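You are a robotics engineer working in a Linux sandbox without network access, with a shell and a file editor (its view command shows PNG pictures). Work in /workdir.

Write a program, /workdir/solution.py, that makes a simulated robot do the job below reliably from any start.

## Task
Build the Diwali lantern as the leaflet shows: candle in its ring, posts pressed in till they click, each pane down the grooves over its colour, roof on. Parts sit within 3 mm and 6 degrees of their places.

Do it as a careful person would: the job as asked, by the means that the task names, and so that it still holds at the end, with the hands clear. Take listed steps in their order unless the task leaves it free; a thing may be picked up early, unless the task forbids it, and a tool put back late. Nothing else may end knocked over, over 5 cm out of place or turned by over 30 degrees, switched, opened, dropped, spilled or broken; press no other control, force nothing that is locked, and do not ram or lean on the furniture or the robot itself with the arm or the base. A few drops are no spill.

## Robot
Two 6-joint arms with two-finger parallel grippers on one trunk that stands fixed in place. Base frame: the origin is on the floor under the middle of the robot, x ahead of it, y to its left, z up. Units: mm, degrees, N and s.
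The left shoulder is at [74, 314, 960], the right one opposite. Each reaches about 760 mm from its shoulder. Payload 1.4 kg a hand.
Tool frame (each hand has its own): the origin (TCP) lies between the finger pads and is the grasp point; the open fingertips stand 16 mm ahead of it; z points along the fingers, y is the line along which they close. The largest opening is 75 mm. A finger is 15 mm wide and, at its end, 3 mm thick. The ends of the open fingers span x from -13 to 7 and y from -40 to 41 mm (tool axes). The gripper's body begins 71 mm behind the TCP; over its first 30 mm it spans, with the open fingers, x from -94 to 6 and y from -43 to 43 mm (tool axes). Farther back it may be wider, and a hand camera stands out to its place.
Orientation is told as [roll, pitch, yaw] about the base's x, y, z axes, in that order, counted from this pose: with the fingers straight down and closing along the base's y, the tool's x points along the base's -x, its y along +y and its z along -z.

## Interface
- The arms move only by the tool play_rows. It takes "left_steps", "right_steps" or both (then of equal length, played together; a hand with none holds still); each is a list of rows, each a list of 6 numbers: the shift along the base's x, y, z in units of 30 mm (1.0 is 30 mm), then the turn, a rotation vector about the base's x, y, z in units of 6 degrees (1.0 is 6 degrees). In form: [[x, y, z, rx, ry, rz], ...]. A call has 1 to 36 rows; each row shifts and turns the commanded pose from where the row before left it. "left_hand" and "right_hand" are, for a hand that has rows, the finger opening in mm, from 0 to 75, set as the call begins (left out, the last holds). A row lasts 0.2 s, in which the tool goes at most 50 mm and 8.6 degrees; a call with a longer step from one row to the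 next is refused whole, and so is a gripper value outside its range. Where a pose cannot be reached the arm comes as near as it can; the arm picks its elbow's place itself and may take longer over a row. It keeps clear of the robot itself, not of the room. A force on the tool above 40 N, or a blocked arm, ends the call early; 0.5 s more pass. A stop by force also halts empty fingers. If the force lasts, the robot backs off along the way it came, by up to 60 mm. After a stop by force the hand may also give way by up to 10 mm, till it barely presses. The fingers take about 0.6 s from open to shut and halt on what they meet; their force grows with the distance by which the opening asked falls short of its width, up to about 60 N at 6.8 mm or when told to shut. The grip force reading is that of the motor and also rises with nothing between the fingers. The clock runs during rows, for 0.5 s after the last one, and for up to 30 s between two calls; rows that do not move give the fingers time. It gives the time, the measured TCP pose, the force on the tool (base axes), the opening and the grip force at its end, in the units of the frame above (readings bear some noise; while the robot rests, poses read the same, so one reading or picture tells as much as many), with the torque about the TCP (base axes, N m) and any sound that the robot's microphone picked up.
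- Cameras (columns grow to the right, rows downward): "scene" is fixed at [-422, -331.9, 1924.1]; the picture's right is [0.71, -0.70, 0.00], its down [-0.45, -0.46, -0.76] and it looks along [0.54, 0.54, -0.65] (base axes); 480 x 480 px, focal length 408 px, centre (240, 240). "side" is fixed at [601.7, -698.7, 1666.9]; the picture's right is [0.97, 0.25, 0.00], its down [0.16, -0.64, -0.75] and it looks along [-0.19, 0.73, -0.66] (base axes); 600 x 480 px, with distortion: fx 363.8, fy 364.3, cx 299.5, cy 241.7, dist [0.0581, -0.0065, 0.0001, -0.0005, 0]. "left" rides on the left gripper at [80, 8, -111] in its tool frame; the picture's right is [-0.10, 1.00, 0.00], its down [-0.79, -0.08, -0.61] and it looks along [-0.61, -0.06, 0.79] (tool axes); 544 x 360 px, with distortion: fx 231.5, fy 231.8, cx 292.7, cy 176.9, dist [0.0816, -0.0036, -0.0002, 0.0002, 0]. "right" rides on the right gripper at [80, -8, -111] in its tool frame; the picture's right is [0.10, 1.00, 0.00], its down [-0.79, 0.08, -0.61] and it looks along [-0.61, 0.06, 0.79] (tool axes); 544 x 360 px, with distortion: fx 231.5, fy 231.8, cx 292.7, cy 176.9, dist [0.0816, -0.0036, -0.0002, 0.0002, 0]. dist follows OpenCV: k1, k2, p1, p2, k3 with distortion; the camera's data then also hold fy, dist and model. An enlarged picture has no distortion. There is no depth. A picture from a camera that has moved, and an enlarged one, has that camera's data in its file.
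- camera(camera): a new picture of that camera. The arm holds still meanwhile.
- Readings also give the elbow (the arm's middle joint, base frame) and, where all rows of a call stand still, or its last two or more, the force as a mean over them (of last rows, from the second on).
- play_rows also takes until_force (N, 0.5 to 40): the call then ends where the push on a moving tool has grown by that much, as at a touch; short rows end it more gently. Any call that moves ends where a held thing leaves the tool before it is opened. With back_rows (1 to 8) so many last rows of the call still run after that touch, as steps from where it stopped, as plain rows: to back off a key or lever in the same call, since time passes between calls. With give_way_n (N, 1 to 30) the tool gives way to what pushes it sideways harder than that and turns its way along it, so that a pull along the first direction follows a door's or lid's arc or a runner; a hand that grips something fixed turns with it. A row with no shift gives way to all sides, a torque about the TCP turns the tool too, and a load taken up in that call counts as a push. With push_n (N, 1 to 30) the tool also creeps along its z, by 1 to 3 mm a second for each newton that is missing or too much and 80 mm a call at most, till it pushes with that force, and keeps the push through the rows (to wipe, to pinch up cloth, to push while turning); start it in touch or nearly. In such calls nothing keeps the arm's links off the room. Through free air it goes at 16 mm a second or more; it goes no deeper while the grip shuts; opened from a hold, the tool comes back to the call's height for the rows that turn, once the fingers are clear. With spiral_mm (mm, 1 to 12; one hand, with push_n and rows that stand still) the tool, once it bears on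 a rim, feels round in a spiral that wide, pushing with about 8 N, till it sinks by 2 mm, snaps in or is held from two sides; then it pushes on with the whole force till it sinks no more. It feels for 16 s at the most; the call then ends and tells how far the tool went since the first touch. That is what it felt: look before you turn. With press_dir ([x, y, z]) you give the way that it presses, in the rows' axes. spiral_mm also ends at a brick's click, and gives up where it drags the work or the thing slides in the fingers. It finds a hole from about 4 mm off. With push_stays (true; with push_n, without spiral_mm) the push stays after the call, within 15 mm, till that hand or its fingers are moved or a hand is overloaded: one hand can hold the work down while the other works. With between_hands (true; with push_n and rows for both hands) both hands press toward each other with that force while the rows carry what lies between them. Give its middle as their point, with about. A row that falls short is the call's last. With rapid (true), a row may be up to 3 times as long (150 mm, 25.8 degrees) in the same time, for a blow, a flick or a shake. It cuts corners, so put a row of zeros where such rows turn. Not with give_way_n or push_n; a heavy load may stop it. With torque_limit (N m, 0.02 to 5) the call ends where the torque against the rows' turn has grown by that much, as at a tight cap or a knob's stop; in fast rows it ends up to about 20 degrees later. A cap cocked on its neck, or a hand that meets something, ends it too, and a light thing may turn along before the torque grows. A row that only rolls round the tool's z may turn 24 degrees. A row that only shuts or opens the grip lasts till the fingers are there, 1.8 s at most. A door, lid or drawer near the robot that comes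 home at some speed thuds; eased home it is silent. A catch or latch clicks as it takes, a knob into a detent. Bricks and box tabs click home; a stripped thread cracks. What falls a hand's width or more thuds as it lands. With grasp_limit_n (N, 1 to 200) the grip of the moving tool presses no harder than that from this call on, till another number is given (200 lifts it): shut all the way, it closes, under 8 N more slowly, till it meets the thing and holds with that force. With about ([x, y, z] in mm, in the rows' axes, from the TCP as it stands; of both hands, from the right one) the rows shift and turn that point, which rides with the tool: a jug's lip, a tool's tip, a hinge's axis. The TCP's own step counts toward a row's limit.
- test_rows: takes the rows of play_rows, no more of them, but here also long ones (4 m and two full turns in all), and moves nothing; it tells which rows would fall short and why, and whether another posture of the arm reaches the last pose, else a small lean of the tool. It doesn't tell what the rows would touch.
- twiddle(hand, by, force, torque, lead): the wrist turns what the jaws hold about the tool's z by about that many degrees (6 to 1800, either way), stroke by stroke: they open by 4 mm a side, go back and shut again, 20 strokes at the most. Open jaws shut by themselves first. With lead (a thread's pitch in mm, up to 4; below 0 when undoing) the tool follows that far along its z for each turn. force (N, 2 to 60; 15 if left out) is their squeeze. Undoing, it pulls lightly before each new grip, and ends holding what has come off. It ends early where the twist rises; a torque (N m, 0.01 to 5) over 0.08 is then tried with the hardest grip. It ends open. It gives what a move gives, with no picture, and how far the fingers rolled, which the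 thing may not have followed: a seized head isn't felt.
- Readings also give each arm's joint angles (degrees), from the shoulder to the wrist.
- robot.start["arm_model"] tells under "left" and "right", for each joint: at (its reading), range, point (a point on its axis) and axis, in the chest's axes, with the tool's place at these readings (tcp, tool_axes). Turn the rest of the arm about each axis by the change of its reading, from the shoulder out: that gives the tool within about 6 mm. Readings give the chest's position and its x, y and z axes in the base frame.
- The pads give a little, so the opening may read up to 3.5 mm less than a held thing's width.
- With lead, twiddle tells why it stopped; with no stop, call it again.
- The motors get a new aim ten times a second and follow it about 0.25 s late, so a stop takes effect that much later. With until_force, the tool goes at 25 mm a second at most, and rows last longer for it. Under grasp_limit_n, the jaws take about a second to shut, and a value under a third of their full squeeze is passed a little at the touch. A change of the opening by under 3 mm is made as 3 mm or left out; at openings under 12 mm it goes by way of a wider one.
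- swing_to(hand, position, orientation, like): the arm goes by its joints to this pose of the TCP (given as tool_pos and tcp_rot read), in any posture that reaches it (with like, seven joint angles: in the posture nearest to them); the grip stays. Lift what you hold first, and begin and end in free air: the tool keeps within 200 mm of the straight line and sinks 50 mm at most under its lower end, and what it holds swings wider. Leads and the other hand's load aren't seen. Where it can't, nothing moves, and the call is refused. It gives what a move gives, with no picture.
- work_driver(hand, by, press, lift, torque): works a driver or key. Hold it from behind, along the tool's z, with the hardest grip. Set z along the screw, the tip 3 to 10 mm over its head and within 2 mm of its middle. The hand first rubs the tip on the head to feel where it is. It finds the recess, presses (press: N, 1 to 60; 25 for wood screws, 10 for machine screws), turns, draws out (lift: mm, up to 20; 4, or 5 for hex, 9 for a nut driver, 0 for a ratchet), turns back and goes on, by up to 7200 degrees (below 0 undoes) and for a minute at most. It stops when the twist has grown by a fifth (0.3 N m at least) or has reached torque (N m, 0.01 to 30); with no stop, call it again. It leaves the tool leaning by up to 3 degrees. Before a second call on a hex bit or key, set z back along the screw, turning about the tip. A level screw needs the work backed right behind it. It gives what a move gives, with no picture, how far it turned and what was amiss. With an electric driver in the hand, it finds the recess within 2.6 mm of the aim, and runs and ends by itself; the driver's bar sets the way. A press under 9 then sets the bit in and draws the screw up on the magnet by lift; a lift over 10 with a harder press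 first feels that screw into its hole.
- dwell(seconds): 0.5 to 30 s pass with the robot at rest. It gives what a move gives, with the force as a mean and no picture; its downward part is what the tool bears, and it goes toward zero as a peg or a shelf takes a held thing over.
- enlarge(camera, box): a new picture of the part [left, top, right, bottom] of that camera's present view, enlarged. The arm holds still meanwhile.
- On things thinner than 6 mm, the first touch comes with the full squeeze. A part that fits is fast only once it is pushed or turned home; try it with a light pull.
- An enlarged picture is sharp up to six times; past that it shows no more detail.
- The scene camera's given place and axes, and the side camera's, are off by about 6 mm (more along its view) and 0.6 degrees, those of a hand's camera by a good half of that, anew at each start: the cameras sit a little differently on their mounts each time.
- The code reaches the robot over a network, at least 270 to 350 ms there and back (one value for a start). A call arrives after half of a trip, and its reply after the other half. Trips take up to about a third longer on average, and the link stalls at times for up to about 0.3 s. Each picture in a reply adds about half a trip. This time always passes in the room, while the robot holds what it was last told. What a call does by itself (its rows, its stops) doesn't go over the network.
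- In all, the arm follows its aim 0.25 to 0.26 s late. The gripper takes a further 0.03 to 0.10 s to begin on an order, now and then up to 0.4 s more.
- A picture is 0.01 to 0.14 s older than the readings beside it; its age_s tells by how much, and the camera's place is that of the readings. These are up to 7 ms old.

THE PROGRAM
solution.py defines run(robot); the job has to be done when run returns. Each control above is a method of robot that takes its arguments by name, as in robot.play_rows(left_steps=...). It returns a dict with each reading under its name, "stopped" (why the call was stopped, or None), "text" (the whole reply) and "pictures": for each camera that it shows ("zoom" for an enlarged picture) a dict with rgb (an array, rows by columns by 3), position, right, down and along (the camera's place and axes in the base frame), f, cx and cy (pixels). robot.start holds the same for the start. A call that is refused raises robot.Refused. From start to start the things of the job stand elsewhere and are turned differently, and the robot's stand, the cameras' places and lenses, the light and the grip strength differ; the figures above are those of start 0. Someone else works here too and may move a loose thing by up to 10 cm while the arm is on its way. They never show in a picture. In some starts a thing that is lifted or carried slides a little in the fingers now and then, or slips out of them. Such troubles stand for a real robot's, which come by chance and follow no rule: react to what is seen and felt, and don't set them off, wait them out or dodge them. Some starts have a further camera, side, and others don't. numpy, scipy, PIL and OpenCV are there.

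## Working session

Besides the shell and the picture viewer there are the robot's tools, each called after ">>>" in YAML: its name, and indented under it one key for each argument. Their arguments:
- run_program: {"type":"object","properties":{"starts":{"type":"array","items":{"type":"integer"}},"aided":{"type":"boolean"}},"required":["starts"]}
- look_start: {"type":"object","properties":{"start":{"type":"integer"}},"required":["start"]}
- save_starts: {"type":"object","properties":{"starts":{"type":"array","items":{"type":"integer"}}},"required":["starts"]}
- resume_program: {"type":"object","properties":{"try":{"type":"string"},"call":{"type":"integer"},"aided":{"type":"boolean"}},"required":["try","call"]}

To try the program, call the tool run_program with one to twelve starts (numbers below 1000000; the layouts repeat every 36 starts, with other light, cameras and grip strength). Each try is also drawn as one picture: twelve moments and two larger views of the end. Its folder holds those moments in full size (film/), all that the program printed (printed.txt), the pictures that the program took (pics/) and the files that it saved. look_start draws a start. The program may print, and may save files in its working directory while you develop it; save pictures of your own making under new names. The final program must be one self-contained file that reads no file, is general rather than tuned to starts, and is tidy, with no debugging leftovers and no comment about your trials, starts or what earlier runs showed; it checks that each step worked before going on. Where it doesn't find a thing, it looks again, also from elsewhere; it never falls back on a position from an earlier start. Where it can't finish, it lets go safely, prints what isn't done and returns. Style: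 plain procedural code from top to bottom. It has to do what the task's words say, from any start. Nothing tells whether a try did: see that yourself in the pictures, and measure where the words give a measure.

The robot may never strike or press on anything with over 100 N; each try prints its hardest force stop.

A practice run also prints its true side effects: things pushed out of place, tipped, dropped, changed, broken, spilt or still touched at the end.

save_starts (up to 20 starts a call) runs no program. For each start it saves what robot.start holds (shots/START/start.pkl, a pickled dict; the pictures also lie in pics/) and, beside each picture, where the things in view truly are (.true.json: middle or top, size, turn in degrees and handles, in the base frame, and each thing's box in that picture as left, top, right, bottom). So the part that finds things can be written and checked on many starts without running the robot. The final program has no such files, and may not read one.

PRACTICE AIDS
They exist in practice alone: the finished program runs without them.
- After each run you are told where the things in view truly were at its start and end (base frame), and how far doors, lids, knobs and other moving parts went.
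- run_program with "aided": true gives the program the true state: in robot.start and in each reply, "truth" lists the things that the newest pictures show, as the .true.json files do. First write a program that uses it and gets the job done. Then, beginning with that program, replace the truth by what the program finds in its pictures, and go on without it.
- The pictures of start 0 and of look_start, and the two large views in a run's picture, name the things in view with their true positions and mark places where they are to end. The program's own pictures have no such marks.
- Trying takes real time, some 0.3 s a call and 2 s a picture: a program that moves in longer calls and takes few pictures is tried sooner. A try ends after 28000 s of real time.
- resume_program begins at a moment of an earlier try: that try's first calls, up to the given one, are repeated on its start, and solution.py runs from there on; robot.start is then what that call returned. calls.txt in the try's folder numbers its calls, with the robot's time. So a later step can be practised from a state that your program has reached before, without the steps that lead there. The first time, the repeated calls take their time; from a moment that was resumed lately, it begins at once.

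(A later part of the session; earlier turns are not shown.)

```bash
cd /workdir; cat src/c_vision.py src/d_models.py
```

```text
# ---------------------------------------------------------------- edge models

def make_model(solids=(), prints=(), spacing=2.0):
    """Edge samples of convex solids (corner lists) and of flat printed outlines (corners, normal)."""
    edges, hulls = [], []
    for corners in solids:
        hull = ConvexHull(corners)
        hulls.append(np.unique(hull.equations.round(4), axis=0))
        for face, (ends, others) in enumerate(zip(hull.simplices, hull.neighbors)):
            for k, other in enumerate(others):
                n1, n2 = hull.equations[face, :3], hull.equations[other, :3]
                if other > face and n1 @ n2 < 0.9995:
                    edges.append((hull.points[ends[k - 1]], hull.points[ends[k - 2]], n1, n2, n1 @ n2 < 0.93))
    for corners, normal in prints:
        edges += [(a, b, normal, normal, True) for a, b in zip(corners, np.roll(corners, 1, 0))]
    rows = []
    for a, b, n1, n2, crisp in edges:
        length = norm(b - a)
        count = int(np.ceil(length / spacing / max(1, (length / 12) ** 0.5)))
        if length > 1.2:
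            rows += [np.r_[a + (b - a) * (k + 0.5) / count, (b - a) / length, n1, n2, crisp] for k in range(count)]
    corners = np.vstack(list(solids) + [c for c, _ in prints])
    middle = (corners.min(0) + corners.max(0)) / 2
    return {"samples": np.array(rows), "hulls": hulls, "middle": middle, "reach": norm(corners - middle, axis=1).max()}


def combine(pieces):
    """One model from (model, pose) pairs."""
    samples, hulls = [], []
    for model, T in pieces:
        s, R = model["samples"], T[:3, :3]
        samples.append(np.c_[apply(T, s[:, :3]), s[:, 3:6] @ R.T, s[:, 6:9] @ R.T, s[:, 9:12] @ R.T, s[:, 12]])
        hulls += [planes @ inv(T) for planes in model["hulls"]]
    samples = np.vstack(samples)
    middle = samples[:, :3].mean(0)
    return {"samples": samples, "hulls": hulls, "middle": middle, "reach": norm(samples[:, :3] - middle, axis=1).max() + 3}


def hidden(model, T, eye, points):
    """Which points the model, at pose T, hides from the eye."""
    back = inv(T)
    eye, points = apply(back, eye), apply(back, points)
    rays = eye - points
    rays /= norm(rays, axis=1)[:, None]
    covered = np.zeros(len(points), bool)
    near = np.flatnonzero(norm(np.cross(model["middle"] - points, rays), axis=1) < model["reach"])
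    for planes in model["hulls"]:
        height = points[near] @ planes[:, :3].T + planes[:, 3] + 0.03
        rate = rays[near] @ planes[:, :3].T + 1e-9
        enter = np.where(rate < 0, -height / rate, 0).max(1)
        leave = np.where(rate > 0, -height / rate, 1e9).min(1)
        covered[near] |= leave > np.maximum(enter, 0) + 0.1
    return covered


def project(view, points):
    c = (points - view["pose"][:3, 3]) @ view["pose"][:3, :3]
    return c[..., :2] / np.maximum(c[..., 2:], 1) * view["f"] + view["centre"]


def in_picture(view, uv, margin=3):
    return ((uv > margin) & (uv < np.array(view["rgb"].shape[1::-1]) - 1 - margin)).all(-1)


def visible(view, model, T, others):
    """The model's edge samples that this view can show: points and directions in the model's frame."""
    s = model["samples"]
    eye = view["pose"][:3, 3]
    rays = apply(inv(T), eye) - s[:, :3]
    rays /= norm(rays, axis=1)[:, None]
    f1, f2 = (rays * s[:, 6:9]).sum(1), (rays * s[:, 9:12]).sum(1)
    drawn = np.where(s[:, 12] > 0, np.maximum(f1, f2) > 0.08, f1 * f2 < 0)
    s = s[drawn & in_picture(view, project(view, apply(T, s[:, :3])))]
    for blocker, pose in [(model, T)] + list(others) + [(m, view["pose"] @ P) for m, P in view["hand"]]:
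        s = s[~hidden(blocker, pose, eye, apply(T, s[:, :3]))]
    return s[:, :3], s[:, 3:6]


def outline(view, T, points, directions):
    """Pixels and pixel normals of edge samples."""
    uv = project(view, apply(T, points))
    along = project(view, apply(T, points + 0.1 * directions)) - uv
    along /= norm(along, axis=1)[:, None] + 1e-9
    return uv, np.c_[-along[:, 1], along[:, 0]]


def sample(image, uv):
    flat = uv.reshape(len(uv), -1, 2).astype(np.float32)
    values = cv2.remap(image, flat, None, cv2.INTER_LINEAR, borderMode=cv2.BORDER_CONSTANT)
    return values.reshape(uv.shape[:-1] + image.shape[2:])


def add_edges(view):
    """Stores the picture's colour gradients and its edge directions (doubled angle, 0 to 1 long)."""
    sharp, blurred = [cv2.GaussianBlur(view["rgb"].astype(np.float32), (0, 0), sigma) for sigma in (0.9, 5)]
    opponent = np.float32([[0.33, 0.8, 0.4], [0.33, -0.8, 0.4], [0.33, 0, -0.8]])
    gx, gy = [cv2.Sobel(sharp, -1, dx, 1 - dx) / 8 / (blurred + 20) @ opponent for dx in (1, 0)]
    xx, yy, xy = (gx * gx).sum(2), (gy * gy).sum(2), (gx * gy).sum(2)
    power = xx + yy
    view["floor"] = max(3 * np.sqrt(np.percentile(power, 25)), 0.008)
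    view["tensor"] = np.dstack([xx, xy, yy])
    scale = cv2.dilate(power, np.ones((5, 5))) + view["floor"] ** 2 * 2
    view["field"] = np.dstack([xx - yy, 2 * xy]) / scale[..., None]


def search(views, seen, T, frame, spans, step):
    """The pose on a grid round T (spans along and about the frame's axes) that meets the most edges."""
    points = np.vstack([p for p, _ in seen])
    local = apply(inv(frame) @ T, points)
    levers = [np.sqrt((np.delete(local, k, 1) ** 2).sum(1).mean()) for k in range(3)]
    steps = np.r_[step, step, step, np.degrees(step / np.array(levers))]
    axes = [np.linspace(-s, s, 2 * int(np.ceil(s / d)) + 1) for s, d in zip(spans, steps)]
    grid = np.array(list(itertools.product(*axes)))
    poses = frame @ pose_of(grid) @ inv(frame) @ T
    score, count = np.zeros(len(grid)), 0
    for view, (points, directions) in zip(views, seen):
        if len(points) < 8:
            continue
        chosen = np.random.default_rng(0).permutation(len(points))[:250]
        points, normals = points[chosen], outline(view, T, points[chosen], directions[chosen])[1]
        doubled = np.c_[normals[:, 0] ** 2 - normals[:, 1] ** 2, 2 * normals[:, 0] * normals[:, 1]]
        pixels = view["f"] / norm(apply(T, points.mean(0)) - view["pose"][:3, 3])
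        field = cv2.GaussianBlur(view["field"], (0, 0), max(0.5, 0.4 * step * pixels))
        relative = (inv(view["pose"]) @ poses)[:, :3].astype(np.float32)
        points = np.c_[points, np.ones(len(points))].T.astype(np.float32)
        for k in range(0, len(grid), 4000):
            c = relative[k:k + 4000] @ points
            uv = np.moveaxis(c[:, :2] / np.maximum(c[:, 2:], 1), 1, 2) * view["f"] + np.float32(view["centre"])
            score[k:k + 4000] += np.einsum("gnk,nk->g", sample(field, uv), doubled)
        count += points.shape[1]
    score *= 1 - 0.1 * ((grid / (np.array(spans) + 1e-9)) ** 2).mean(1)
    return poses[score.argmax()]


def nearest_edges(view, uv, normals, radius):
    """For each sample, how far along its normal the likeliest edge lies, and how clear it is."""
    offsets = np.arange(-np.ceil(radius) - 1, np.ceil(radius) + 1.1, 0.5)
    spots = uv[:, None] + offsets[:, None] * normals[:, None]
    along = np.c_[normals[:, 1], -normals[:, 0]][:, None]
    tensor = sum(sample(view["tensor"], spots + k * along) for k in (-1.2, 0, 1.2)) / 3
    nx, ny = normals[:, :1], normals[:, 1:]
    across = tensor[..., 0] * nx * nx + 2 * tensor[..., 1] * nx * ny + tensor[..., 2] * ny * ny
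    slope = np.sqrt(np.maximum(across, 0))
    aligned = across > 0.75 * (tensor[..., 0] + tensor[..., 2])
    peak = (slope[:, 1:-1] >= slope[:, :-2]) & (slope[:, 1:-1] > slope[:, 2:]) & aligned[:, 1:-1]
    clear = peak * np.clip(slope[:, 1:-1] / view["floor"] - 0.7, 0, None)
    clear /= clear + 1.5
    best = (clear * np.exp(-(offsets[1:-1] / radius) ** 2)).argmax(1)
    rows = np.arange(len(uv))
    a, b, c = slope[rows, best], slope[rows, best + 1], slope[rows, best + 2]
    return offsets[best + 1] + 0.25 * np.clip((c - a) / (2 * b - a - c + 1e-9), -1, 1), clear[rows, best]


def fit(views, model, T, trust, spans=None, step=1.0, frame=None, others=()):
    """Fits the model to the views from pose T; trust and spans refer to the frame's six axes.

    Returns the pose, the share of its edges that the pictures show, and the pose's covariance."""
    frame = T if frame is None else frame
    seen = [visible(view, model, T, others) for view in views]
    if sum(len(p) for p, _ in seen) < 16:
        return T, 0.0, np.diag(np.square(trust))
    start = T
    if spans is not None:
        T = search(views, seen, T, frame, spans, step)
    stiffness = np.diag(1 / np.square(trust))
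    for stage, radius in enumerate((1.5 * step, step, 0.7 * step, 0.5, 0.4, 0.4)):
        if stage in (0, 3):
            seen = [visible(view, model, T, others) for view in views]
        here = T @ inv(start) @ frame
        slopes, gaps, weights, scales = [], [], [], []
        for view, (points, directions) in zip(views, seen):
            if len(points) < 4:
                continue
            uv, normals = outline(view, T, points, directions)
            pixels = view["f"] / norm(apply(T, points.mean(0)) - view["pose"][:3, 3])
            gap, clear = nearest_edges(view, uv, normals, max(radius * pixels, 1.5))
            nudged = here @ pose_of(0.01 * np.eye(6)) @ inv(here) @ T
            slopes.append(np.array([((project(view, apply(N, points)) - uv) * normals).sum(1) / 0.01 for N in nudged]).T)
            gaps.append(gap)
            weights.append(clear)
            scales.append(np.full(len(gap), max(0.45 * radius * pixels, 0.6)))
        if not gaps:
            return start, 0.0, inv(stiffness)
        J, gap, weight, scale = map(np.concatenate, (slopes, gaps, weights, scales))
        drift = difference(np.eye(4), inv(frame) @ here)
        x = np.zeros(6)
        for _ in range(6):
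            w = 0.25 * weight / (1 + ((gap - J @ x) / scale) ** 2) ** 2 / scale ** 2
            information = J.T @ (J * w[:, None]) + stiffness
            x = np.linalg.solve(information, J.T @ (w * gap) - stiffness @ drift)
        T = here @ pose_of(x) @ inv(here) @ T
    share = ((abs(gap - J @ x) < 1.6 * scale) & (weight > 0.2)).mean()
    return T, share, inv(information)


# ---------------------------------------------------------------- the kit

def ring(radius, z, count, start=0.0):
    a = np.radians(start + np.arange(count) * 360 / count)
    return np.c_[radius * np.cos(a), radius * np.sin(a), np.full(count, z)]


def around(points):
    """Six copies, 60 degrees apart."""
    return [apply(turn("z", 60 * k), points) for k in range(6)]


def mirrored(points):
    return np.array([(x, s * y, z) for x, y, z in points for s in (1, -1)], float)


def base_model():
    """Origin in the middle of the top face; side k faces 60 k degrees."""
    marks = [np.array([(a, -20.3, 0.8), (b, -20.3, 0.8), (b, 20.3, 0.8), (a, 20.3, 0.8)]) for a, b in ((40.3, 57.95), (63.3, 73.9))]
    flat = around(marks[0]) + around(marks[1]) + around(ring(5.93, 0, 6, 30) + SOCKETS[0]) + [ring(23.5, 8, 24), ring(21, 8, 24)]
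    return make_model([np.vstack([ring(87.7, 0, 6, 30), ring(87.7, -13.6, 6, 30)])], [(m, (0, 0, 1)) for m in flat], 1.6)


def post_model():
    """Origin where the peg meets the body; grooves face 30, 90, ... degrees."""
    section = [(10.57, 0)] + [apply(turn("z", -30), (r, 1.89, 0))[:2] for r in (5.88, 10.03)]
    rib = mirrored([(x, y, z) for x, y in section for z in (0, 106.8)] + [(10, 2.04, 112), (6.5, 0.3, 112)])
    core = np.vstack([ring(6.79, z, 6) for z in (0, 112)])
    peg = np.vstack([ring(5.7, 0, 6, 30), ring(5.7, -8.5, 6, 30), ring(4.3, -10, 6, 30)])
    return make_model([core, peg] + around(rib))


def pane_model():
    """Origin in the middle of the lower edge; the faces look along x."""
    sheet = mirrored([(x, y, z) for x in (-1.7, 1.7) for y, z in ((25.4, 0), (28.1, 2.7), (28.1, 104.3), (25.4, 107))])
    petal = np.array([(0, 0.133, 0), (0, 0.575, 0.154), (0, 1, 0), (0, 0.575, -0.154)])
    flowers = [(apply(turn("x", 45 * k), petal) * size + (1.7 * face, 0, z), (face, 0, 0))
               for size, z in ((10.5, 20.75), (20.27, 53.15), (10.5, 85.55)) for k in range(8) for face in (1, -1)]
    return combine([(make_model([sheet], spacing=0.9), np.eye(4)), (make_model(prints=flowers, spacing=6), np.eye(4))])


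def roof_model():
    """Origin in the middle of the lower rim; sides face as the base's do."""
    cover = np.vstack([ring(86.6, 0, 6, 30), ring(86.6, 12.1, 6, 30), ring(13.9, 40.2, 6, 30)])
    skirt = np.vstack([ring(11, 40.2, 24), ring(6, 47, 24)])
    knob = np.vstack([ring(10.9, 52.1, 24), ring(10.9, 65.7, 24), ring(3.1, 74, 24)])
    return make_model([cover, skirt, knob])


def candle_model():
    """Origin in the middle of the foot."""
    shoulder = [ring(16.85 + 2.3 * np.cos(a), 38.7 + 2.3 * np.sin(a), 32) for a in np.linspace(0, np.pi / 2, 6)]
    flame = np.vstack([ring(2.5, 44, 24), ring(4.6, 48.3, 24), ring(0.45, 62, 24)])
    return make_model([np.vstack([ring(19.15, 0, 32)] + shoulder), flame], [(ring(15.07, 41, 24), (0, 0, 1))])


SOCKETS = ring(70, 0, 6, 30)
BASE, POST, PANE, ROOF, CANDLE = base_model(), post_model(), pane_model(), roof_model(), candle_model()
FINGER_CORNERS = np.array([(4.3, 0, 16), (4.3, 3.05, 16), (-7.1, 0, 15.6), (-7.1, 3.05, 15.6),
                           (11, 0, -57), (11, 11.25, -57), (-63.4, 0, -57), (-63.4, 3.05, -57)])
FINGER = make_model([np.vstack([FINGER_CORNERS[:4], list(itertools.product((11, -98), (0, 20), (-55, -70)))])])
PALM = make_model([mirrored([(x, 50, z) for x in (-94, 14) for z in (-60, -170)])])
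FLIP = np.diag([1.0, -1, 1, 1])


def gripper(hand):
    """The hand's solids, with their poses in the tool frame."""
    half = shift(0, ARMS[hand]["width"] / 2, 0)
    return [(FINGER, half), (FINGER, FLIP @ half), (PALM, np.eye(4))]


def look(robot, hand, points=None, pad=8):
    """An undistorted picture from the hand's camera, zoomed in on these points if any are given."""
    arm = ARMS[hand]
    pose = tool(hand) @ arm["mount"]
    box = np.array([0, 0, 544, 360.0])
    if points is not None:
        c = apply(inv(pose), points)
        ray = c[:, :2] / np.maximum(c[:, 2:], 20)
        uv = np.clip(ray * (1 + 0.08 * (ray ** 2).sum(1)[:, None]) * 231.5 + (292.7, 176.9), 0, box[2:])
        half = box[2:] / 2 * np.clip(((np.ptp(uv, axis=0) + 2 * pad) / box[2:]).max(), 1 / 6, 1)
        middle = np.clip((uv.min(0) + uv.max(0)) / 2, half, box[2:] - half)
        box = np.r_[middle - half, middle + half]
    picture = robot.enlarge(camera=hand, box=box.round().astype(int).tolist())["pictures"]["zoom"]
    view = {"rgb": np.asarray(picture["rgb"], np.uint8), "pose": pose, "f": picture["f"], "q": arm["q"].copy(), "white": arm["white"],
            "centre": np.array([picture["cx"], picture["cy"]]),
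            "hand": [(model, inv(pose) @ tool(h) @ T) for h in (hand, OTHER[hand]) for model, T in gripper(h)]}
    add_edges(view)
    dbg("look", hand, view)  #DBG
    return view


def viewpoint(hand, target, heading, tilt, distance, roll=0, aim=21):
    """The tool pose from which the camera sees the target at this distance, aim degrees clear of the fingertips."""
    T = turn("z", heading) @ turn("x", roll) @ pointing(0, tilt)
    return shift(*(target - apply(T @ ARMS[hand]["mount"] @ turn("x", aim), (0, 0, distance)))) @ T
```

```bash
cd /workdir; cat src/e_find.py src/f_calib.py
```

```text
# ---------------------------------------------------------------- finding things by colour

HUES = {"pink": (322, 20), "green": (148, 32), "yellow": (48, 13)}


def ramp(value, low, high):
    return np.clip((value - low) / (high - low), 0, 1)


def colour_maps(view):
    """How much each pixel looks like each colour of the kit; the grey fingers give the white balance."""
    if "maps" in view:
        return view["maps"]
    hsv = cv2.cvtColor(cv2.GaussianBlur(view["rgb"] / view["white"], (0, 0), 0.8).astype(np.float32), cv2.COLOR_RGB2HSV)
    hue, strength, value = hsv[..., 0], hsv[..., 1], hsv[..., 2] / np.percentile(hsv[..., 2], 85)

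    def like(middle, width, weakest):
        return ramp(abs(wrap(hue - middle)), width + 5, width - 3) * ramp(strength, weakest - 0.08, weakest + 0.04) * ramp(value, 0.1, 0.2)

    maps = {name: like(*HUES[name], 0.5 if name == "yellow" else 0.35) for name in HUES}
    maps["vivid"] = np.max(list(maps.values()), 0)
    maps["dark"] = ramp(value, 0.72, 0.55) * ramp(strength, 0.45, 0.3)
    maps["red"], maps["gold"], maps["flame"] = like(358, 12, 0.35), like(36, 18, 0.62), like(36, 11, 0.42) * ramp(value, 0.6, 0.8)
    maps["pale"] = ramp(value, 0.55, 0.75) * ramp(strength, 0.3, 0.18)
    maps["brass"], maps["glow"] = np.maximum(maps["gold"], maps["flame"]), cv2.dilate(maps["flame"], np.ones((7, 7)))
    maps["open"] = np.ones(hue.shape, np.float32)
    for model, T in view["hand"]:
        corners = apply(view["pose"] @ T, model["samples"][:, :3])
        corners = corners[apply(inv(view["pose"]), corners)[:, 2] > 15]
        if len(corners):
            cv2.fillConvexPoly(maps["open"], cv2.convexHull(project(view, corners).astype(np.int32)), 0)
    view["maps"] = {name: (image * maps["open"]).astype(np.float32) for name, image in maps.items()}
    return view["maps"]


def match(views, pattern, poses):
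    """How well a thing at each of these poses accounts for the colours in the views, from 0 to 1.

    The pattern lists (colour, wanted or not, points in the thing's frame)."""
    roots, weights = np.zeros(len(poses)), np.zeros(len(poses))
    middles = poses[:, :3] @ np.r_[pattern[0][2].mean(0), 1]
    for view in views:
        maps = colour_maps(view)
        score, weight = np.ones(len(poses)), in_picture(view, project(view, middles)).astype(float)
        for colour, wanted, points in pattern:
            live = np.flatnonzero((score > 0.05) & (weight > 0))
            for some in np.array_split(live, len(live) // 20000 + 1) if len(live) else ():
                uv = project(view, points @ poses[some, :3, :3].transpose(0, 2, 1) + poses[some, None, :3, 3])
                free = sample(maps["open"], uv).mean(1)
                share = sample(maps[colour], uv).mean(1) / (free + 1e-6)
                score[some] *= share if wanted else 1 - 0.7 * share
                weight[some] = np.minimum(weight[some], ramp(free, 0.55, 0.9))
        roots, weights = roots + weight * np.sqrt(score), weights + weight
    return (roots / np.maximum(weights, 1)) ** 2


def scan(views, pattern, z, yaws=(0,), step=4.0, apart=30, most=8):
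    """The likeliest places for a thing at height z, as (score, pose), the best first."""
    x, y = np.meshgrid(np.arange(170, 720, step), np.arange(-640, 640, step), indexing="ij")
    spots = np.c_[x.ravel(), y.ravel(), np.full(x.size, z)]
    poses = pose_of(np.c_[spots, 0 * spots])
    scores = np.array([match(views, pattern, poses @ turn("z", yaw)) for yaw in yaws])
    best, found = cv2.GaussianBlur(scores.max(0).reshape(x.shape), (0, 0), 0.7).ravel(), []
    while len(found) < most and best.max() > 0.1:
        k = best.argmax()
        found.append((best[k], standing(*spots[k], yaws[scores[:, k].argmax()])))
        best[norm(spots - spots[k], axis=1) < apart] = 0
    return found


def settle(views, pattern, T, spread):
    """The best match for the pattern round pose T, along and about its axes, as (score, pose)."""
    for k, steps in enumerate(np.random.default_rng(0).normal(size=(12, 500, 6)) * spread):
        steps *= 0.82 ** k
        T = T @ pose_of(steps[np.argsort(match(views, pattern, T @ pose_of(steps)))[-12:]].mean(0))
    return match(views, pattern, T[None])[0], T


def column(heights, y=0):
    return np.array([(0, y, z) for z in heights], float)


RACK = np.array([(x, y, 0) for x in (-70, 0, 70) for y in (-30, 30)], float)
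ROW = np.array([(x, 0, 0) for x in range(-125, 126, 50)], float)
PANE_FACE = mirrored([(0, 21, z) for z in (75, 88, 101)])
MARKS = ((0, 40.3, 57.95), (0, 63.3, 73.9), (1, -20.3, 20.3))
BASE_LOOKS = [("vivid", True, np.vstack(around([(49, -13, 0), (49, 13, 0), (68, -13, 0), (68, 13, 0)]))),
              ("dark", True, np.vstack([ring(r, 0, 6, 30) for r in (31, 54, 80)] + [ring(32, 0, 6)]))]
POST_LOOKS = [("gold", True, column(range(6, 95, 12))), ("brass", True, ring(4, 111, 5)),
              ("brass", False, ring(19, 112, 10)), ("gold", False, ring(18, 0, 10))]
ROOF_LOOKS = [("red", True, np.vstack([ring(76, 16, 6, 30), ring(64, 17, 6), ring(40, 32, 6)])), ("red", False, ring(88, 6, 6)),
              ("glow", True, ring(5, 68, 3))]
CANDLE_LOOKS = [("glow", True, column((48, 54))), ("pale", True, ring(16, 42, 12)), ("pale", True, ring(16, 15, 8)), ("brass", False, ring(24, 50, 12))]


def pane_looks(colour):
    return [(colour, True, PANE_FACE), (colour, False, PANE_FACE * (1, 1.7, 1)), (colour, False, mirrored([(0, 15, 119)]))]


def lying_looks(colour, length, width):
    """The pattern of an oblong that lies along x."""
    def sides(*reaches):
        return mirrored([(x, width / 2 + reach, 0) for x in np.linspace(-0.4, 0.4, 6) * length for reach in reaches])

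    def ends(*reaches):
        return mirrored([(x * (length / 2 + reach), width / 5, 0) for x in (-1, 1) for reach in reaches])

    return [(colour, True, sides(-3, -7)), (colour, True, ends(-3, -7)), (colour, False, sides(3, 8)), (colour, False, ends(4, 9))]


def lay_pattern(places, pattern):
    """The pose that lays a pattern of points best on these scored places; None if too few of them meet one."""
    scores, spots = np.array([s for s, _ in places]), np.array([T[:3, 3] for _, T in places])

    def support(T):
        return (scores * np.exp(-(norm(apply(T, pattern)[:, None] - spots, axis=2) / 11) ** 2)).max(1)

    guesses = [standing(*spot, yaw) @ shift(*-point) for spot in spots for point in pattern for yaw in range(-90, 90, 3)]
    if not guesses:
        return None
    T = max(guesses, key=lambda T: support(T).sum())
    x = least_squares(lambda x: 1 - support(T @ standing(x[0], x[1], 0, x[2])), np.zeros(3)).x
    T = T @ standing(x[0], x[1], 0, x[2])
    dbg("pattern", T, support(T))  #DBG
    return T if (support(T) > 0.09).sum() >= 5 else None


def colour_at(views, points):
    """The kit's colour that these points show most in the views."""
    return max(HUES, key=lambda colour: sum(sample(colour_maps(view)[colour], project(view, points)).sum() for view in views))


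def marks_on(views, B):
    return [colour_at(views, apply(B @ turn("z", 60 * k), mirrored([(x, 8, 0) for x in (46, 52, 68)]))) for k in range(6)]


def white_of(view):
    """The colour of the fingers in a wide picture, scaled to a mean of one."""
    pad = [(x, 0, z) for z in range(-45, -10, 2) for x in range(-20, 0, 2)]
    colour = np.vstack([sample(view["rgb"], project(view, apply(view["pose"] @ T, pad))) for _, T in view["hand"][:2]]).mean(0)
    return colour / colour.mean()


def ray_frame(view, point):
    """A frame at the point whose z runs toward the camera."""
    z = view["pose"][:3, 3] - point
    z /= norm(z)
    y = np.cross(z, view["pose"][:3, 0])
    y /= norm(y)
    T = shift(*point)
    T[:3, :3] = np.c_[np.cross(y, z), y, z]
    return T


def register(view, B):
    """Turns the view so that the base, if it shows there, is seen where it is known to be."""
    T, share, _ = fit([view], BASE, B, [15, 15, 8, 1, 1, 1], [22, 22, 0, 0, 0, 0], 2.0, ray_frame(view, B[:3, 3]))
    eye = view["pose"][:3, 3]
    dbg("register", view.get("id"), share, norm(np.cross(T[:3, 3] - eye, B[:3, 3] - eye)) / norm(B[:3, 3] - eye))  #DBG
    if share > 0.45:
        view["pose"][:3, :3] = Rotation.align_vectors([B[:3, 3] - eye], [T[:3, 3] - eye])[0].as_matrix() @ view["pose"][:3, :3]


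def overlay_base(view, T):
    """Lays the base's colour marks over those in the picture, from a rough pose."""
    x, y = np.meshgrid(np.arange(26, 76, 3.0), np.arange(-36, 37, 3.0))
    side = np.c_[x.ravel(), y.ravel(), np.zeros(x.size)][(abs(y) < 0.577 * x).ravel()]
    frame, maps = ray_frame(view, T[:3, 3]), colour_maps(view)
    pixels = view["f"] / norm(T[:3, 3] - view["pose"][:3, 3])
    points, guess = apply(inv(frame) @ T, np.vstack(around(side))), np.zeros(6)
    for blur in (5.0, 2.5):
        image = cv2.GaussianBlur(maps["vivid"], (0, 0), blur * pixels * 0.9)
        band = [ndtr((side[:, k] - a) / blur) - ndtr((side[:, k] - b) / blur) for k, a, b in MARKS]
        wanted = np.tile((band[0] + band[1]) * band[2], 6)
        usable = sample(cv2.erode(maps["open"], np.ones((7, 7)), borderValue=0), project(view, apply(frame @ pose_of(guess), points)))

        def misfit(g):
            return np.r_[(sample(image, project(view, apply(frame @ pose_of(g - 100), points))) - wanted) * usable,
                         (g - 100) / [30, 30, 60, 8, 8, 10] * 0.4]

        guess = least_squares(misfit, guess + 100, diff_step=0.005, loss="cauchy", f_scale=0.2, max_nfev=15).x - 100
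    return frame @ pose_of(guess) @ inv(frame) @ T


def find_base(view, heights):
    """The base in one picture, with no idea where it is; None if it is not there."""
    places = [p for z in heights for p in scan([view], BASE_LOOKS, z, range(0, 60, 10), 5.0, most=1)]
    for _, T in sorted(places, key=lambda p: -p[0])[:3]:
        T, share, _ = fit([view], BASE, overlay_base(view, T), [15, 15, 15, 4, 4, 4], None, 1.5)
        if share > 0.45 and lean_of(T) < 12:
            return T
    return None


# ---------------------------------------------------------------- calibration

def fit_mount(view, hand):
    """Corrects the camera's place on the hand from a picture of the open fingers."""
    arm = ARMS[hand]
    corners = FINGER_CORNERS + (0, arm["width"] / 2, 0)
    fingers, T = make_model([corners, corners * (1, -1, 1)], spacing=1.0), view["pose"] @ inv(arm["mount"])
    bare = [dict(view, hand=[])]
    T = fit(bare, fingers, T, [4, 4, 4, 0.3, 0.3, 0.3], [10, 10, 9, 0, 0, 0], 0.7, ray_frame(view, T[:3, 3]))[0]
    T, share, _ = fit(bare, fingers, T, [4, 4, 4, 0.3, 0.3, 0.3], None, 0.5)
    if share > 0.5:
        arm["mount"] = inv(T) @ view["pose"]
    return share > 0.5


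def calibrate(sightings):
    """Finds the joints' offsets from sightings (hand, joint angles, base in the camera, covariance) of the base.

    Returns the base's pose, or None if the sightings disagree."""
    def seen(hand, q, M):
        return forward(hand, q) @ ARMS[hand]["mount"] @ M

    poses = [seen(hand, q + ARMS[hand]["offset"], M) for hand, q, M, _ in sightings]
    guess = standing(*np.median([T[:3, 3] for T in poses], 0), yaw_of(poses[0]))
    terms = []
    for (hand, q, M, spread), T in zip(sightings, poses):
        M = M @ turn("z", 60 * round((yaw_of(guess) - yaw_of(T)) / 60))
        J = np.array([difference(seen(hand, q, M), seen(hand, q + d, M)) for d in 0.15 * np.eye(6)])
        axes = np.kron(np.eye(2), T[:3, :3])
        terms.append((hand, q, M, inv(np.linalg.cholesky(J.T @ J + axes @ spread @ axes.T + np.diag([0.3] * 3 + [0.01] * 3)))))

    def misfit(x):
        offsets, B = dict(zip(HANDS, x[:12].reshape(2, 6))), guess @ standing(*x[12:])
        return np.concatenate([W @ difference(B, seen(hand, q + offsets[hand], M)) for hand, q, M, W in terms] + [x[:12] / 2.0])

    result = least_squares(misfit, np.zeros(16), loss="soft_l1", f_scale=2)
    dbg("calib", result.x, result.fun)  #DBG
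    if result.fun.std() > 1.4:
        return None
    for hand, offset in zip(HANDS, result.x[:12].reshape(2, 6)):
        ARMS[hand]["offset"] = offset
    return guess @ standing(*result.x[12:])
```

```bash
cd /workdir; cat src/g_plan.py src/i_survey.py src/j_job.py
```

```text
# ---------------------------------------------------------------- planning

# For each kind: upright columns (x, y, top, radius) that hold it, its lowest point, the angle at which it repeats and
# how far it may lean; how high it is gripped and with which point of the pads, its width there, the opening and force
# to take it; the heights over its seat to measure at and to feel it enter, and how exactly it has to be lined up.
KINDS = {
    "base": dict(model=BASE, columns=[(0, 0, 8, 24), (0, 0, 0, 88)], foot=-14, repeat=15, lean=0,
                 grip=0.5, pad=(1, 0, 16), width=47, opening=64, force=40),
    "candle": dict(model=CANDLE, columns=[(0, 0, 42, 19), (0, 0, 62, 5)], foot=0, repeat=15, lean=0,
                   grip=27, pad=(-2, 0, 4), width=38, opening=66, force=30, hover=19, entry=-1, play=(1.1, 1.1)),
    "post": dict(model=POST, columns=[(0, 0, 112, 10.6)], foot=-10, repeat=60, lean=0,
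                 grip=78, pad=(-3, 0, 4), width=20, opening=46, force=200, hover=21, entry=2, play=(0.9, 0.9)),
    "pane": dict(model=PANE, columns=[(0, y, 108, 4) for y in range(-24, 25, 12)], foot=0, repeat=180, lean=3,
                 grip=82, pad=(-2, 0, 8), width=56.7, opening=75, force=25, hover=121, entry=99, play=(0.7, 1.3)),
    "roof": dict(model=ROOF, columns=[(0, 0, 74, 11), (0, 0, 33, 45), (0, 0, 16, 87)], foot=0, repeat=60, lean=5,
                 grip=58, pad=(-2, 0, 7), width=21.5, opening=55, force=200, hover=21, entry=-1, play=(1, 1))}
FIXTURES = {"post": make_model([mirrored([(x, 30, z) for x in (-30, 30) for z in (-0.1, -14)])]),
            "pane": make_model([mirrored([(x, 35, z) for x in (-8, 8) for z in (0, 21)])])}
BODY = np.array([(80, 0, -111, 24), (45, 0, -112, 18), (-44, 0, -150, 45), (-44, 0, -215, 45)]
                + [(x, y, -90, 32) for x in (-18, -62) for y in (-22, 22)], float)
FINGERS = np.array([(x, y, z, r) for x, z, r in ((-3, 2, 16), (-20, -40, 30)) for y in (-40, 40)], float)
PARTS = []


def part_of(kind):
    return next(p for p in PARTS if p["kind"] == kind)


def upright(part):
    """The part's pose, set straight about the point where it is gripped."""
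    to_grip = shift(0, 0, KINDS[part["kind"]]["grip"])
    return level(part["pose"] @ to_grip) @ inv(to_grip)


def placed_at(T, balls):
    balls = np.asarray(balls, float)
    return np.c_[apply(T, balls[:, :3]), balls[:, 3]]


def standing_parts(but=None):
    held = [arm["load"] for arm in ARMS.values()]
    return [p for p in PARTS if p["pose"] is not None and not any(p is other for other in held + [but])]


def columns_of(parts):
    return np.vstack([[(0, 0, 0, 1)]] + [placed_at(p["pose"], KINDS[p["kind"]]["columns"]) for p in parts])


def clearance(balls, columns):
    aside = np.maximum(norm(balls[:, None, :2] - columns[:, :2], axis=2) - columns[:, 3], 0)
    return (np.hypot(aside, np.maximum(balls[:, None, 2] - columns[:, 2], 0)) - balls[:, 3:]).min()


@functools.cache
def hand_balls(opening):
    """Balls that fill the hand's body and the wedge in which its fingers move, but for their tips."""
    wedge = [(x, y * (opening / 2 + 1 + 3.4 * k), 14 - 14 * k, 2)
             for k in range(1, 6) for x in np.linspace(3 + 1.2 * k, -6 - 18 * k, 2 + k) for y in np.linspace(-1, 1, 5)]
    return np.vstack([BODY, wedge])


def slack(hand, T, columns, opening=75):
    """Roughly how many mm the hand keeps from the parts, the robot's own body and the end of its reach."""
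    balls = placed_at(T, hand_balls(opening))
    x, y, z = balls[0, :3]
    return min(3 * margin(hand, T), clearance(balls, columns), max(x - 185, z - 897),
               np.hypot(x - 60, abs(y) - 300) - 94, T[0, 3] - 215)


def hands_apart(A, B):
    a, b = placed_at(A, np.vstack([BODY, FINGERS])), placed_at(B, np.vstack([BODY, FINGERS]))
    return (norm(a[:, None, :3] - b[:, :3], axis=2) - a[:, 3:] - b[:, 3]).min()


def grip_on(kind, tilt, heading=0):
    """The tool's pose in the part's frame."""
    return shift(0, 0, KINDS[kind]["grip"]) @ pointing(heading, tilt) @ shift(*-np.array(KINDS[kind]["pad"], float))


def raised(hand, T, z):
    """The pose lifted to height z, and drawn in toward the arm as far as that needs."""
    T = shift(0, 0, max(z - T[2, 3], 0)) @ T
    inward = standing(0, 0, 0, bearing(hand, T[:3, 3]))[:3, 0] * -10
    for _ in range(9):
        if inverse(hand, T)[2] > -52:
            break
        T = shift(*inward) @ T
    return T


def way_out(hand, kind, pose, grip, way, columns):
    """The tool's poses from a part's place, straight up between two heights, to carrying height; and the slack on that way."""
    poses = [shift(0, 0, height) @ pose @ grip for height in way]
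    poses.append(raised(hand, poses[1], columns[:, 2].max() + 25 + grip[2, 3] - KINDS[kind]["foot"]))
    room = min(slack(hand, P, columns, KINDS[kind]["opening"]) for P in poses)
    if room > -20 and norm(poses[2][:2, 3] - poses[1][:2, 3]) > 1:
        foot = [(x, y, KINDS[kind]["foot"] + r, r) for x, y, _, r in KINDS[kind]["columns"]]
        room = min(room, *[clearance(placed_at(P @ inv(grip), foot), columns) for P in between(hand, poses[1], poses[2], 20)])
    return poses, room


def best_turn(hand, kind, pose, grip, way, columns):
    """The turn about its own axis that leaves a part looking the same and suits the arm best, as (slack, turn)."""
    ahead = yaw_of(pose @ grip @ DOWN) - bearing(hand, pose[:3, 3])
    return max((min(way_out(hand, kind, pose @ turn("z", a), grip, way, columns)[1], 15) - 0.01 * abs(wrap(ahead + a)), a)
               for a in range(0, 360, KINDS[kind]["repeat"]) if abs(wrap(ahead + a)) < 100)


def seat_way(kind, grip):
    """The heights over its seat at which a part is let go and from which it comes down. The fingers stay above a pane's posts."""
    release = 118 - apply(grip, FINGER_CORNERS)[:, 2].min() if kind == "pane" else 0
    return release, max(KINDS[kind]["hover"] + 20, 80)


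def plan_carry(part, goal):
    """The hand, tilt and turn that serve best both where the part stands and at its goal, as (slack, hand, tilt, turn)."""
    kind, columns, plans = part["kind"], columns_of(standing_parts(part)), []
    for hand, tilt in itertools.product(HANDS, range(-5, 56, 5)):
        grip = grip_on(kind, tilt)
        here, spin = best_turn(hand, kind, upright(part), grip, (0, 35), columns)
        room = min(here, best_turn(hand, kind, goal, grip, seat_way(kind, grip), columns)[0])
        plans.append((room - 0.3 * abs(tilt - 18) + 0.04 * HANDS[hand] * part["pose"][1, 3], room, hand, tilt, spin))
    return max(plans)[1:]


def plan_watch(hand, target, work):
    """A pose from which the idle hand sees the target well and keeps clear of the working hand's poses."""
    columns, parts, plans = columns_of(standing_parts()), standing_parts(), []
    across = yaw_of(work[-1] @ DOWN) + 90
    for heading, tilt, distance in itertools.product(np.arange(0, 121, 15) * -HANDS[hand], (15, 25, 35), (330, 390, 450, 510)):
        T = viewpoint(hand, target, heading, tilt, distance, aim=12)
        room = min(slack(hand, T, columns), T[2, 3] - columns[:, 2].max() - 45, 12)
        if room > -10:
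            room = min(room, *[hands_apart(T, P) - 78 for P in work])
            plans.append((room - distance / 60 - abs(wrap(heading - across, 180)) / 15, T))
    plans = sorted(plans, key=lambda plan: -plan[0])[:12]
    spots = target + ring(9, 0, 6)

    def merit(plan):
        eye = (plan[1] @ ARMS[hand]["mount"])[:3, 3]
        return plan[0] - 8 * np.any([hidden(KINDS[p["kind"]]["model"], p["pose"], eye, spots) for p in parts], 0).mean()

    return max(plans, key=merit)[1]


# ---------------------------------------------------------------- survey

def sight_base(robot, hand, B):
    """Looks at the base from five very different postures. Returns the sightings."""
    b, poses, sightings = B[:3, 3], [], []
    for distance in range(300, 600, 45):
        tried = [viewpoint(hand, b, bearing(hand, b) + d, tilt, distance, roll)
                 for d, tilt, roll in itertools.product((-35, -18, 0, 18, 35), (5, 20, 35), (-12, 12))]
        poses += [T for T in tried if slack(hand, T, columns_of([])) > 8 and T[2, 3] > b[2] + 180]
        if distance > 300 and len(poses) > 16:
            break
    else:
        return []
    Q = np.array([inverse(hand, T) for T in poses])
    chosen = [norm(Q - Q.mean(0), axis=1).argmax()]
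    while len(chosen) < 5:
        chosen.append(np.min([norm(Q - Q[k], axis=1) for k in chosen], 0).argmax())
    for k in sorted(chosen, key=lambda k: Q[k, 5]):
        move(robot, hand, [poses[k]])
        view = look(robot, hand, b + ring(115, 0, 8))
        T = find_base(view, [b[2]])
        if T is not None:
            T, _, spread = fit([view], BASE, T, [15, 15, 15, 4, 4, 4])
            sightings.append((hand, view["q"], inv(view["pose"]) @ T, spread))
            b = T[:3, 3]
    return sightings


def get_bearings(robot):
    """Calibrates the cameras on the fingers and the arms on the base. Returns the base's pose, or None."""
    B, sightings = None, []
    for hand in HANDS:
        travel(robot, hand, parking(hand))
    for hand, side in HANDS.items():
        mounted, seen = False, []
        for x, y, heading, tilt in ((330, 200, -25, 15), (290, 130, -15, 0), (370, 200, -35, 10), (300, 260, -50, 5), (400, 100, -30, 20)):
            move(robot, hand, [shift(x, y * side, 1005) @ pointing(heading * side, tilt)])
            mounted = mounted or fit_mount(look(robot, hand, apply(tool(hand), [(0, 50, 20), (0, -50, 20), (0, 0, -15)])), hand)
            view = look(robot, hand)
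            view["white"] = ARMS[hand]["white"] = white_of(view)
            B = find_base(view, range(700, 850, 35)) if B is None else B
            if mounted and B is not None:
                seen = sight_base(robot, hand, B)
                B = B if len(seen) > 2 else None
            if len(seen) > 2:
                break
        travel(robot, hand, parking(hand))
        if len(seen) < 3:
            return None
        sightings += seen
    return calibrate(sightings)


def look_around(robot, hand, spots, count, tried):
    """Takes wide pictures from the poses that together show these spots best, away from the views tried."""
    columns, eyes, poses, shown = columns_of(standing_parts()), [], [], []
    z = max(spots[0, 2] + 270, columns[:, 2].max() + 70)
    for x, y, heading, tilt in itertools.product(range(240, 600, 60), range(0, 560, 70), range(-90, 91, 30), (0, 12, 24)):
        T = shift(x, y * HANDS[hand], z) @ pointing(heading, tilt)
        if slack(hand, T, columns) > 10 and (ARMS[OTHER[hand]]["load"] is None or hands_apart(T, tool(OTHER[hand])) > 90):
            camera = T @ ARMS[hand]["mount"]
            c = apply(inv(camera), [spots, spots + (0, 0, 125)])
            inside = (abs(c[..., 0]) < 0.9 * c[..., 2]) & (abs(c[..., 1] + 0.35 * c[..., 2]) < 0.38 * c[..., 2])
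            shown.append(inside.all(0) / norm(c[0], axis=1))
            eyes.append(camera[:3, 3])
            poses.append(T)
    need, fresh, chosen, views = np.ones(len(spots)), np.ones(len(poses)), [], []
    for view in tried:
        fresh[norm(eyes - view["pose"][:3, 3], axis=1) < 50] *= 0.3
    for _ in range(count):
        k = (fresh * (shown @ need)).argmax()
        need[shown[k] > 0] *= 0.35
        fresh[norm(eyes - eyes[k], axis=1) < 70] *= 0.3
        chosen.append(poses[k])
    for T in sorted(chosen, key=lambda T: yaw_of(T @ DOWN) * HANDS[hand]):
        travel(robot, hand, T)
        views.append(look(robot, hand))
        if part_of("base")["pose"] is not None:
            register(views[-1], part_of("base")["pose"])
    return views


def places_for(views, kind, board):
    """Scored places where the views may show a part of this kind standing."""
    if kind == "pane":
        return [place for colour in HUES for place in scan(views, pane_looks(colour), board, range(0, 180, 30), 4.0, 25, 5)]
    if kind == "post":
        return scan(views, POST_LOOKS, board + 14, (30,), 3.0, 20, 12)
    if kind == "candle":
        return scan(views, CANDLE_LOOKS, board, (0,), 3.0, 30, 3)
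    return scan(views, ROOF_LOOKS if kind == "roof" else BASE_LOOKS, board + 14 * (kind == "base"), range(0, 60, 10), 5.0, 60, 3)


def inspect(robot, hand, part):
    """Checks in a picture from near by that a part is at its rough pose, and measures it."""
    columns, middle = columns_of(standing_parts()), extent(part).mean(0)
    poses = [viewpoint(hand, middle, bearing(hand, middle) + d, tilt, distance)
             for d, tilt, distance in itertools.product((0, -30, 30, -60, 60), (10, 0, 20, 35), (270, 320, 380))]
    travel(robot, hand, max(poses, key=lambda T: min(slack(hand, T, columns), T[2, 3] - columns[:, 2].max() - 40, 8)))
    return check_standing(robot, hand, part, 16, 8)


def add_part(kind, pose, colour=None):
    PARTS.append({"kind": kind, "pose": pose, "seat": None, "colour": colour, "misses": 0})
    return PARTS[-1]


def survey(robot):
    """Calibrates the robot and finds every part."""
    B = get_bearings(robot)
    for _ in range(2):
        B = get_bearings(robot) if B is None else B
    if B is None:
        raise Trouble("the base was not found")
    base, board, views, found = add_part("base", B), B[2, 3] - 14, [], {}
    base["seat"] = np.eye(4)
    for _ in range(3):
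        fresh = []
        for hand, side in HANDS.items():
            spots = np.array([(x, y * side, board) for x in range(240, 661, 30) for y in range(30, 511, 30)])
            dbg("tag", "survey")  #DBG
            fresh += look_around(robot, hand, spots, 6, views)
            dbg("tag", "x")  #DBG
            travel(robot, hand, parking(hand))
        views += fresh
        for kind in {"post", "pane", "candle", "roof"} - set(found):
            places = places_for(fresh, kind, board)
            T = lay_pattern(places, RACK if kind == "post" else ROW) if kind in FIXTURES else places[0][1] if places else None
            dbg("found", kind, T, [round(float(s), 2) for s, _ in places])  #DBG
            found.update({} if T is None else {kind: T})
        if len(found) == 4:
            break
    else:
        raise Trouble("not found: " + ", ".join({"post", "pane", "candle", "roof"} - set(found)))
    base["marks"] = marks_on(views, B)
    add_part("candle", found["candle"])
    for spot in RACK:
        add_part("post", found["post"] @ standing(*spot, 30))
    for spot in ROW:
        T = found["pane"] @ shift(*spot)
        add_part("pane", T, colour_at(views, apply(T, PANE_FACE)))
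    add_part("roof", found["roof"])
    dbg("survey", [(p["kind"], p["pose"], p["colour"]) for p in PARTS], base["marks"])  #DBG


def find_again(robot, part):
    """Looks for a part round the place where it was last known, then farther afield."""
    last, views = part["pose"], []
    board = part_of("base")["pose"][2, 3] - 14
    free = [hand for hand in HANDS if ARMS[hand]["load"] is None]
    hand = max(free, key=lambda hand: HANDS[hand] * last[1, 3])
    for reach, count in ((110, 3), (160, 4), (320, 6)):
        part["pose"] = None
        spots = [(last[0, 3] + x, last[1, 3] + y, board) for x, y in itertools.product(np.linspace(-reach, reach, 9), repeat=2)]
        dbg("tag", "again")  #DBG
        views += look_around(robot, hand, np.array(spots), count, views)
        dbg("tag", "x")  #DBG
        taken = np.array([p["pose"][:2, 3] for p in standing_parts() if p["seat"] is None or part["kind"] != "base"] + [(0, 0)])
        places = [(s, T) for s, T in places_for(views[-count:], part["kind"], board) if norm(taken - T[:2, 3], axis=1).min() > 30]
        for _, T in sorted(places, key=lambda place: -place[0])[:3]:
            note_pose(part, T @ turn("z", 60 * round((yaw_of(last) - yaw_of(T)) / 60) * (part["kind"] == "base")))
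            if inspect(robot, hand, part):
                return
    note_pose(part, last)
    raise Trouble("the %s was not found again" % part["kind"])


# ---------------------------------------------------------------- the job

def holder(part):
    return next((hand for hand in HANDS if ARMS[hand]["load"] is part), None)


def regroup(robot, trouble):
    """After a trouble: sees what the hands still hold, lifts them clear and looks for what is missing."""
    print("Trying again:", trouble.args[0])
    dbg("retry", trouble.args[0])  #DBG
    missing = list(trouble.args[1:])
    for hand, arm in ARMS.items():
        part = arm["load"]
        glide(robot, hand, [arm["q"]] * 5)
        if part is not None and (part["kind"] == "base" or not holds(hand, part)):
            note_pose(part, standing(*tool(hand)[:2, 3], part["home"][2, 3], yaw_of(tool(hand) @ inv(part["grip"]))))
            let_go(robot, hand, part)
            missing = [p for p in missing if p is not part] + [part]
        hanging = 0 if arm["load"] is None else part["grip"][2, 3] - KINDS[part["kind"]]["foot"] - 25
        move(robot, hand, [shift(0, 0, 10) @ tool(hand), raised(hand, tool(hand), safe_height() + hanging)], 15)
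    for part in missing:
        find_again(robot, part)


def persist(robot, step, *args):
    """Does a step, and does it again after mending what went wrong."""
    for _ in range(5):
        try:
            return step(robot, *args)
        except (Trouble, robot.Refused) as trouble:
            regroup(robot, trouble if isinstance(trouble, Trouble) else Trouble(str(trouble)))
    step(robot, *args)


def centre_base(robot):
    """Brings the base to the free spot beside the pane row where both arms reach all round it best."""
    base, panes = part_of("base"), [p for p in PARTS if p["kind"] == "pane"]
    row = standing(*np.mean([p["pose"][:3, 3] for p in panes], 0), yaw_of(panes[0]["pose"]))
    side = np.sign(apply(inv(row), base["pose"][:3, 3])[1])
    spots = apply(row, [(x, y * side, 0) for x in range(-85, 86, 5) for y in range(130, 260, 3)])[:, :2]
    keep = {"post": 130, "pane": 147, "candle": 125, "roof": 185}
    crowding = np.max([keep[p["kind"]] - norm(spots - p["pose"][:2, 3], axis=1) for p in PARTS if p is not base], 0)
    spot = spots[(norm(spots - (340, 0), axis=1) + 10 * np.maximum(crowding, 0)).argmin()]
    yaw = bearing("right", spot) - 5
    for _ in range(2):
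        if norm(spot - base["pose"][:2, 3]) > 10 or abs(wrap(yaw - yaw_of(base["pose"]), 60)) > 7:
            move_base(robot, standing(*spot, 0, yaw))


def seat_for(part):
    """The free seat that the part is to take: for posts the farthest from the arm first, for panes the nearest."""
    base = part_of("base")
    if part["kind"] in ("candle", "roof"):
        return shift(0, 0, 103 if part["kind"] == "roof" else 0)
    if part["kind"] == "post":
        seats = [shift(*socket) for socket in SOCKETS]
    else:
        seats = [turn("z", 60 * k) @ shift(60.62, 0, 0) for k in range(6) if base["marks"][k] == part["colour"]]
    seats = [T for T in seats if all(p["seat"] is None or norm(p["seat"][:3, 3] - T[:3, 3]) > 5 for p in PARTS)]
    if not seats:
        raise Trouble("there is no free place for a %s pane" % part["colour"])
    shoulder = (60, 300 * np.sign(part.get("home", part["pose"])[1, 3] - base["pose"][1, 3]))
    seats.sort(key=lambda T: norm((base["pose"] @ T)[:2, 3] - shoulder))
    return seats[-1 if part["kind"] == "post" else 0]


def fit_part(robot, part):
    seat = seat_for(part)
    put_in(robot, holder(part) or pick_up(robot, part, seat), part, seat)


def put_back(robot, hand):
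    """Sets what the hand holds down where it was taken from."""
    part = ARMS[hand]["load"]
    way = way_out(hand, part["kind"], part["home"], part["grip"], (0, 35), columns_of(standing_parts()))[0]
    move(robot, hand, [raised(hand, tool(hand), way[2][2, 3]), way[2], way[1]])
    land(robot, hand, way[0], 25, free=False)
    part["pose"] = part["home"]
    let_go(robot, hand, part)


def run(robot):
    wake(robot)
    dbg("truth", robot.start.get("truth"))  #DBG
    try:
        survey(robot)
        persist(robot, centre_base)
        for kind in ("candle", "post", "pane", "roof"):
            for part in sorted((p for p in PARTS if p["kind"] == kind), key=lambda p: p["pose"][0, 3] - 0.3 * p["pose"][1, 3]):
                persist(robot, fit_part, part)
        print("The lantern is built.")
    except (Trouble, robot.Refused) as trouble:
        left = [p["kind"] for p in PARTS if p["seat"] is None]
        print("Stopped: %s. Not done: %s." % (trouble.args[0], ", ".join(left) or "all of the lantern"))
    finally:  #DBG
        dump()  #DBG
    for hand in HANDS:
        if ARMS[hand]["load"] is not None:
            put_back(robot, hand)
    for hand in HANDS:
        travel(robot, hand, parking(hand))
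    dump()  #DBG
```

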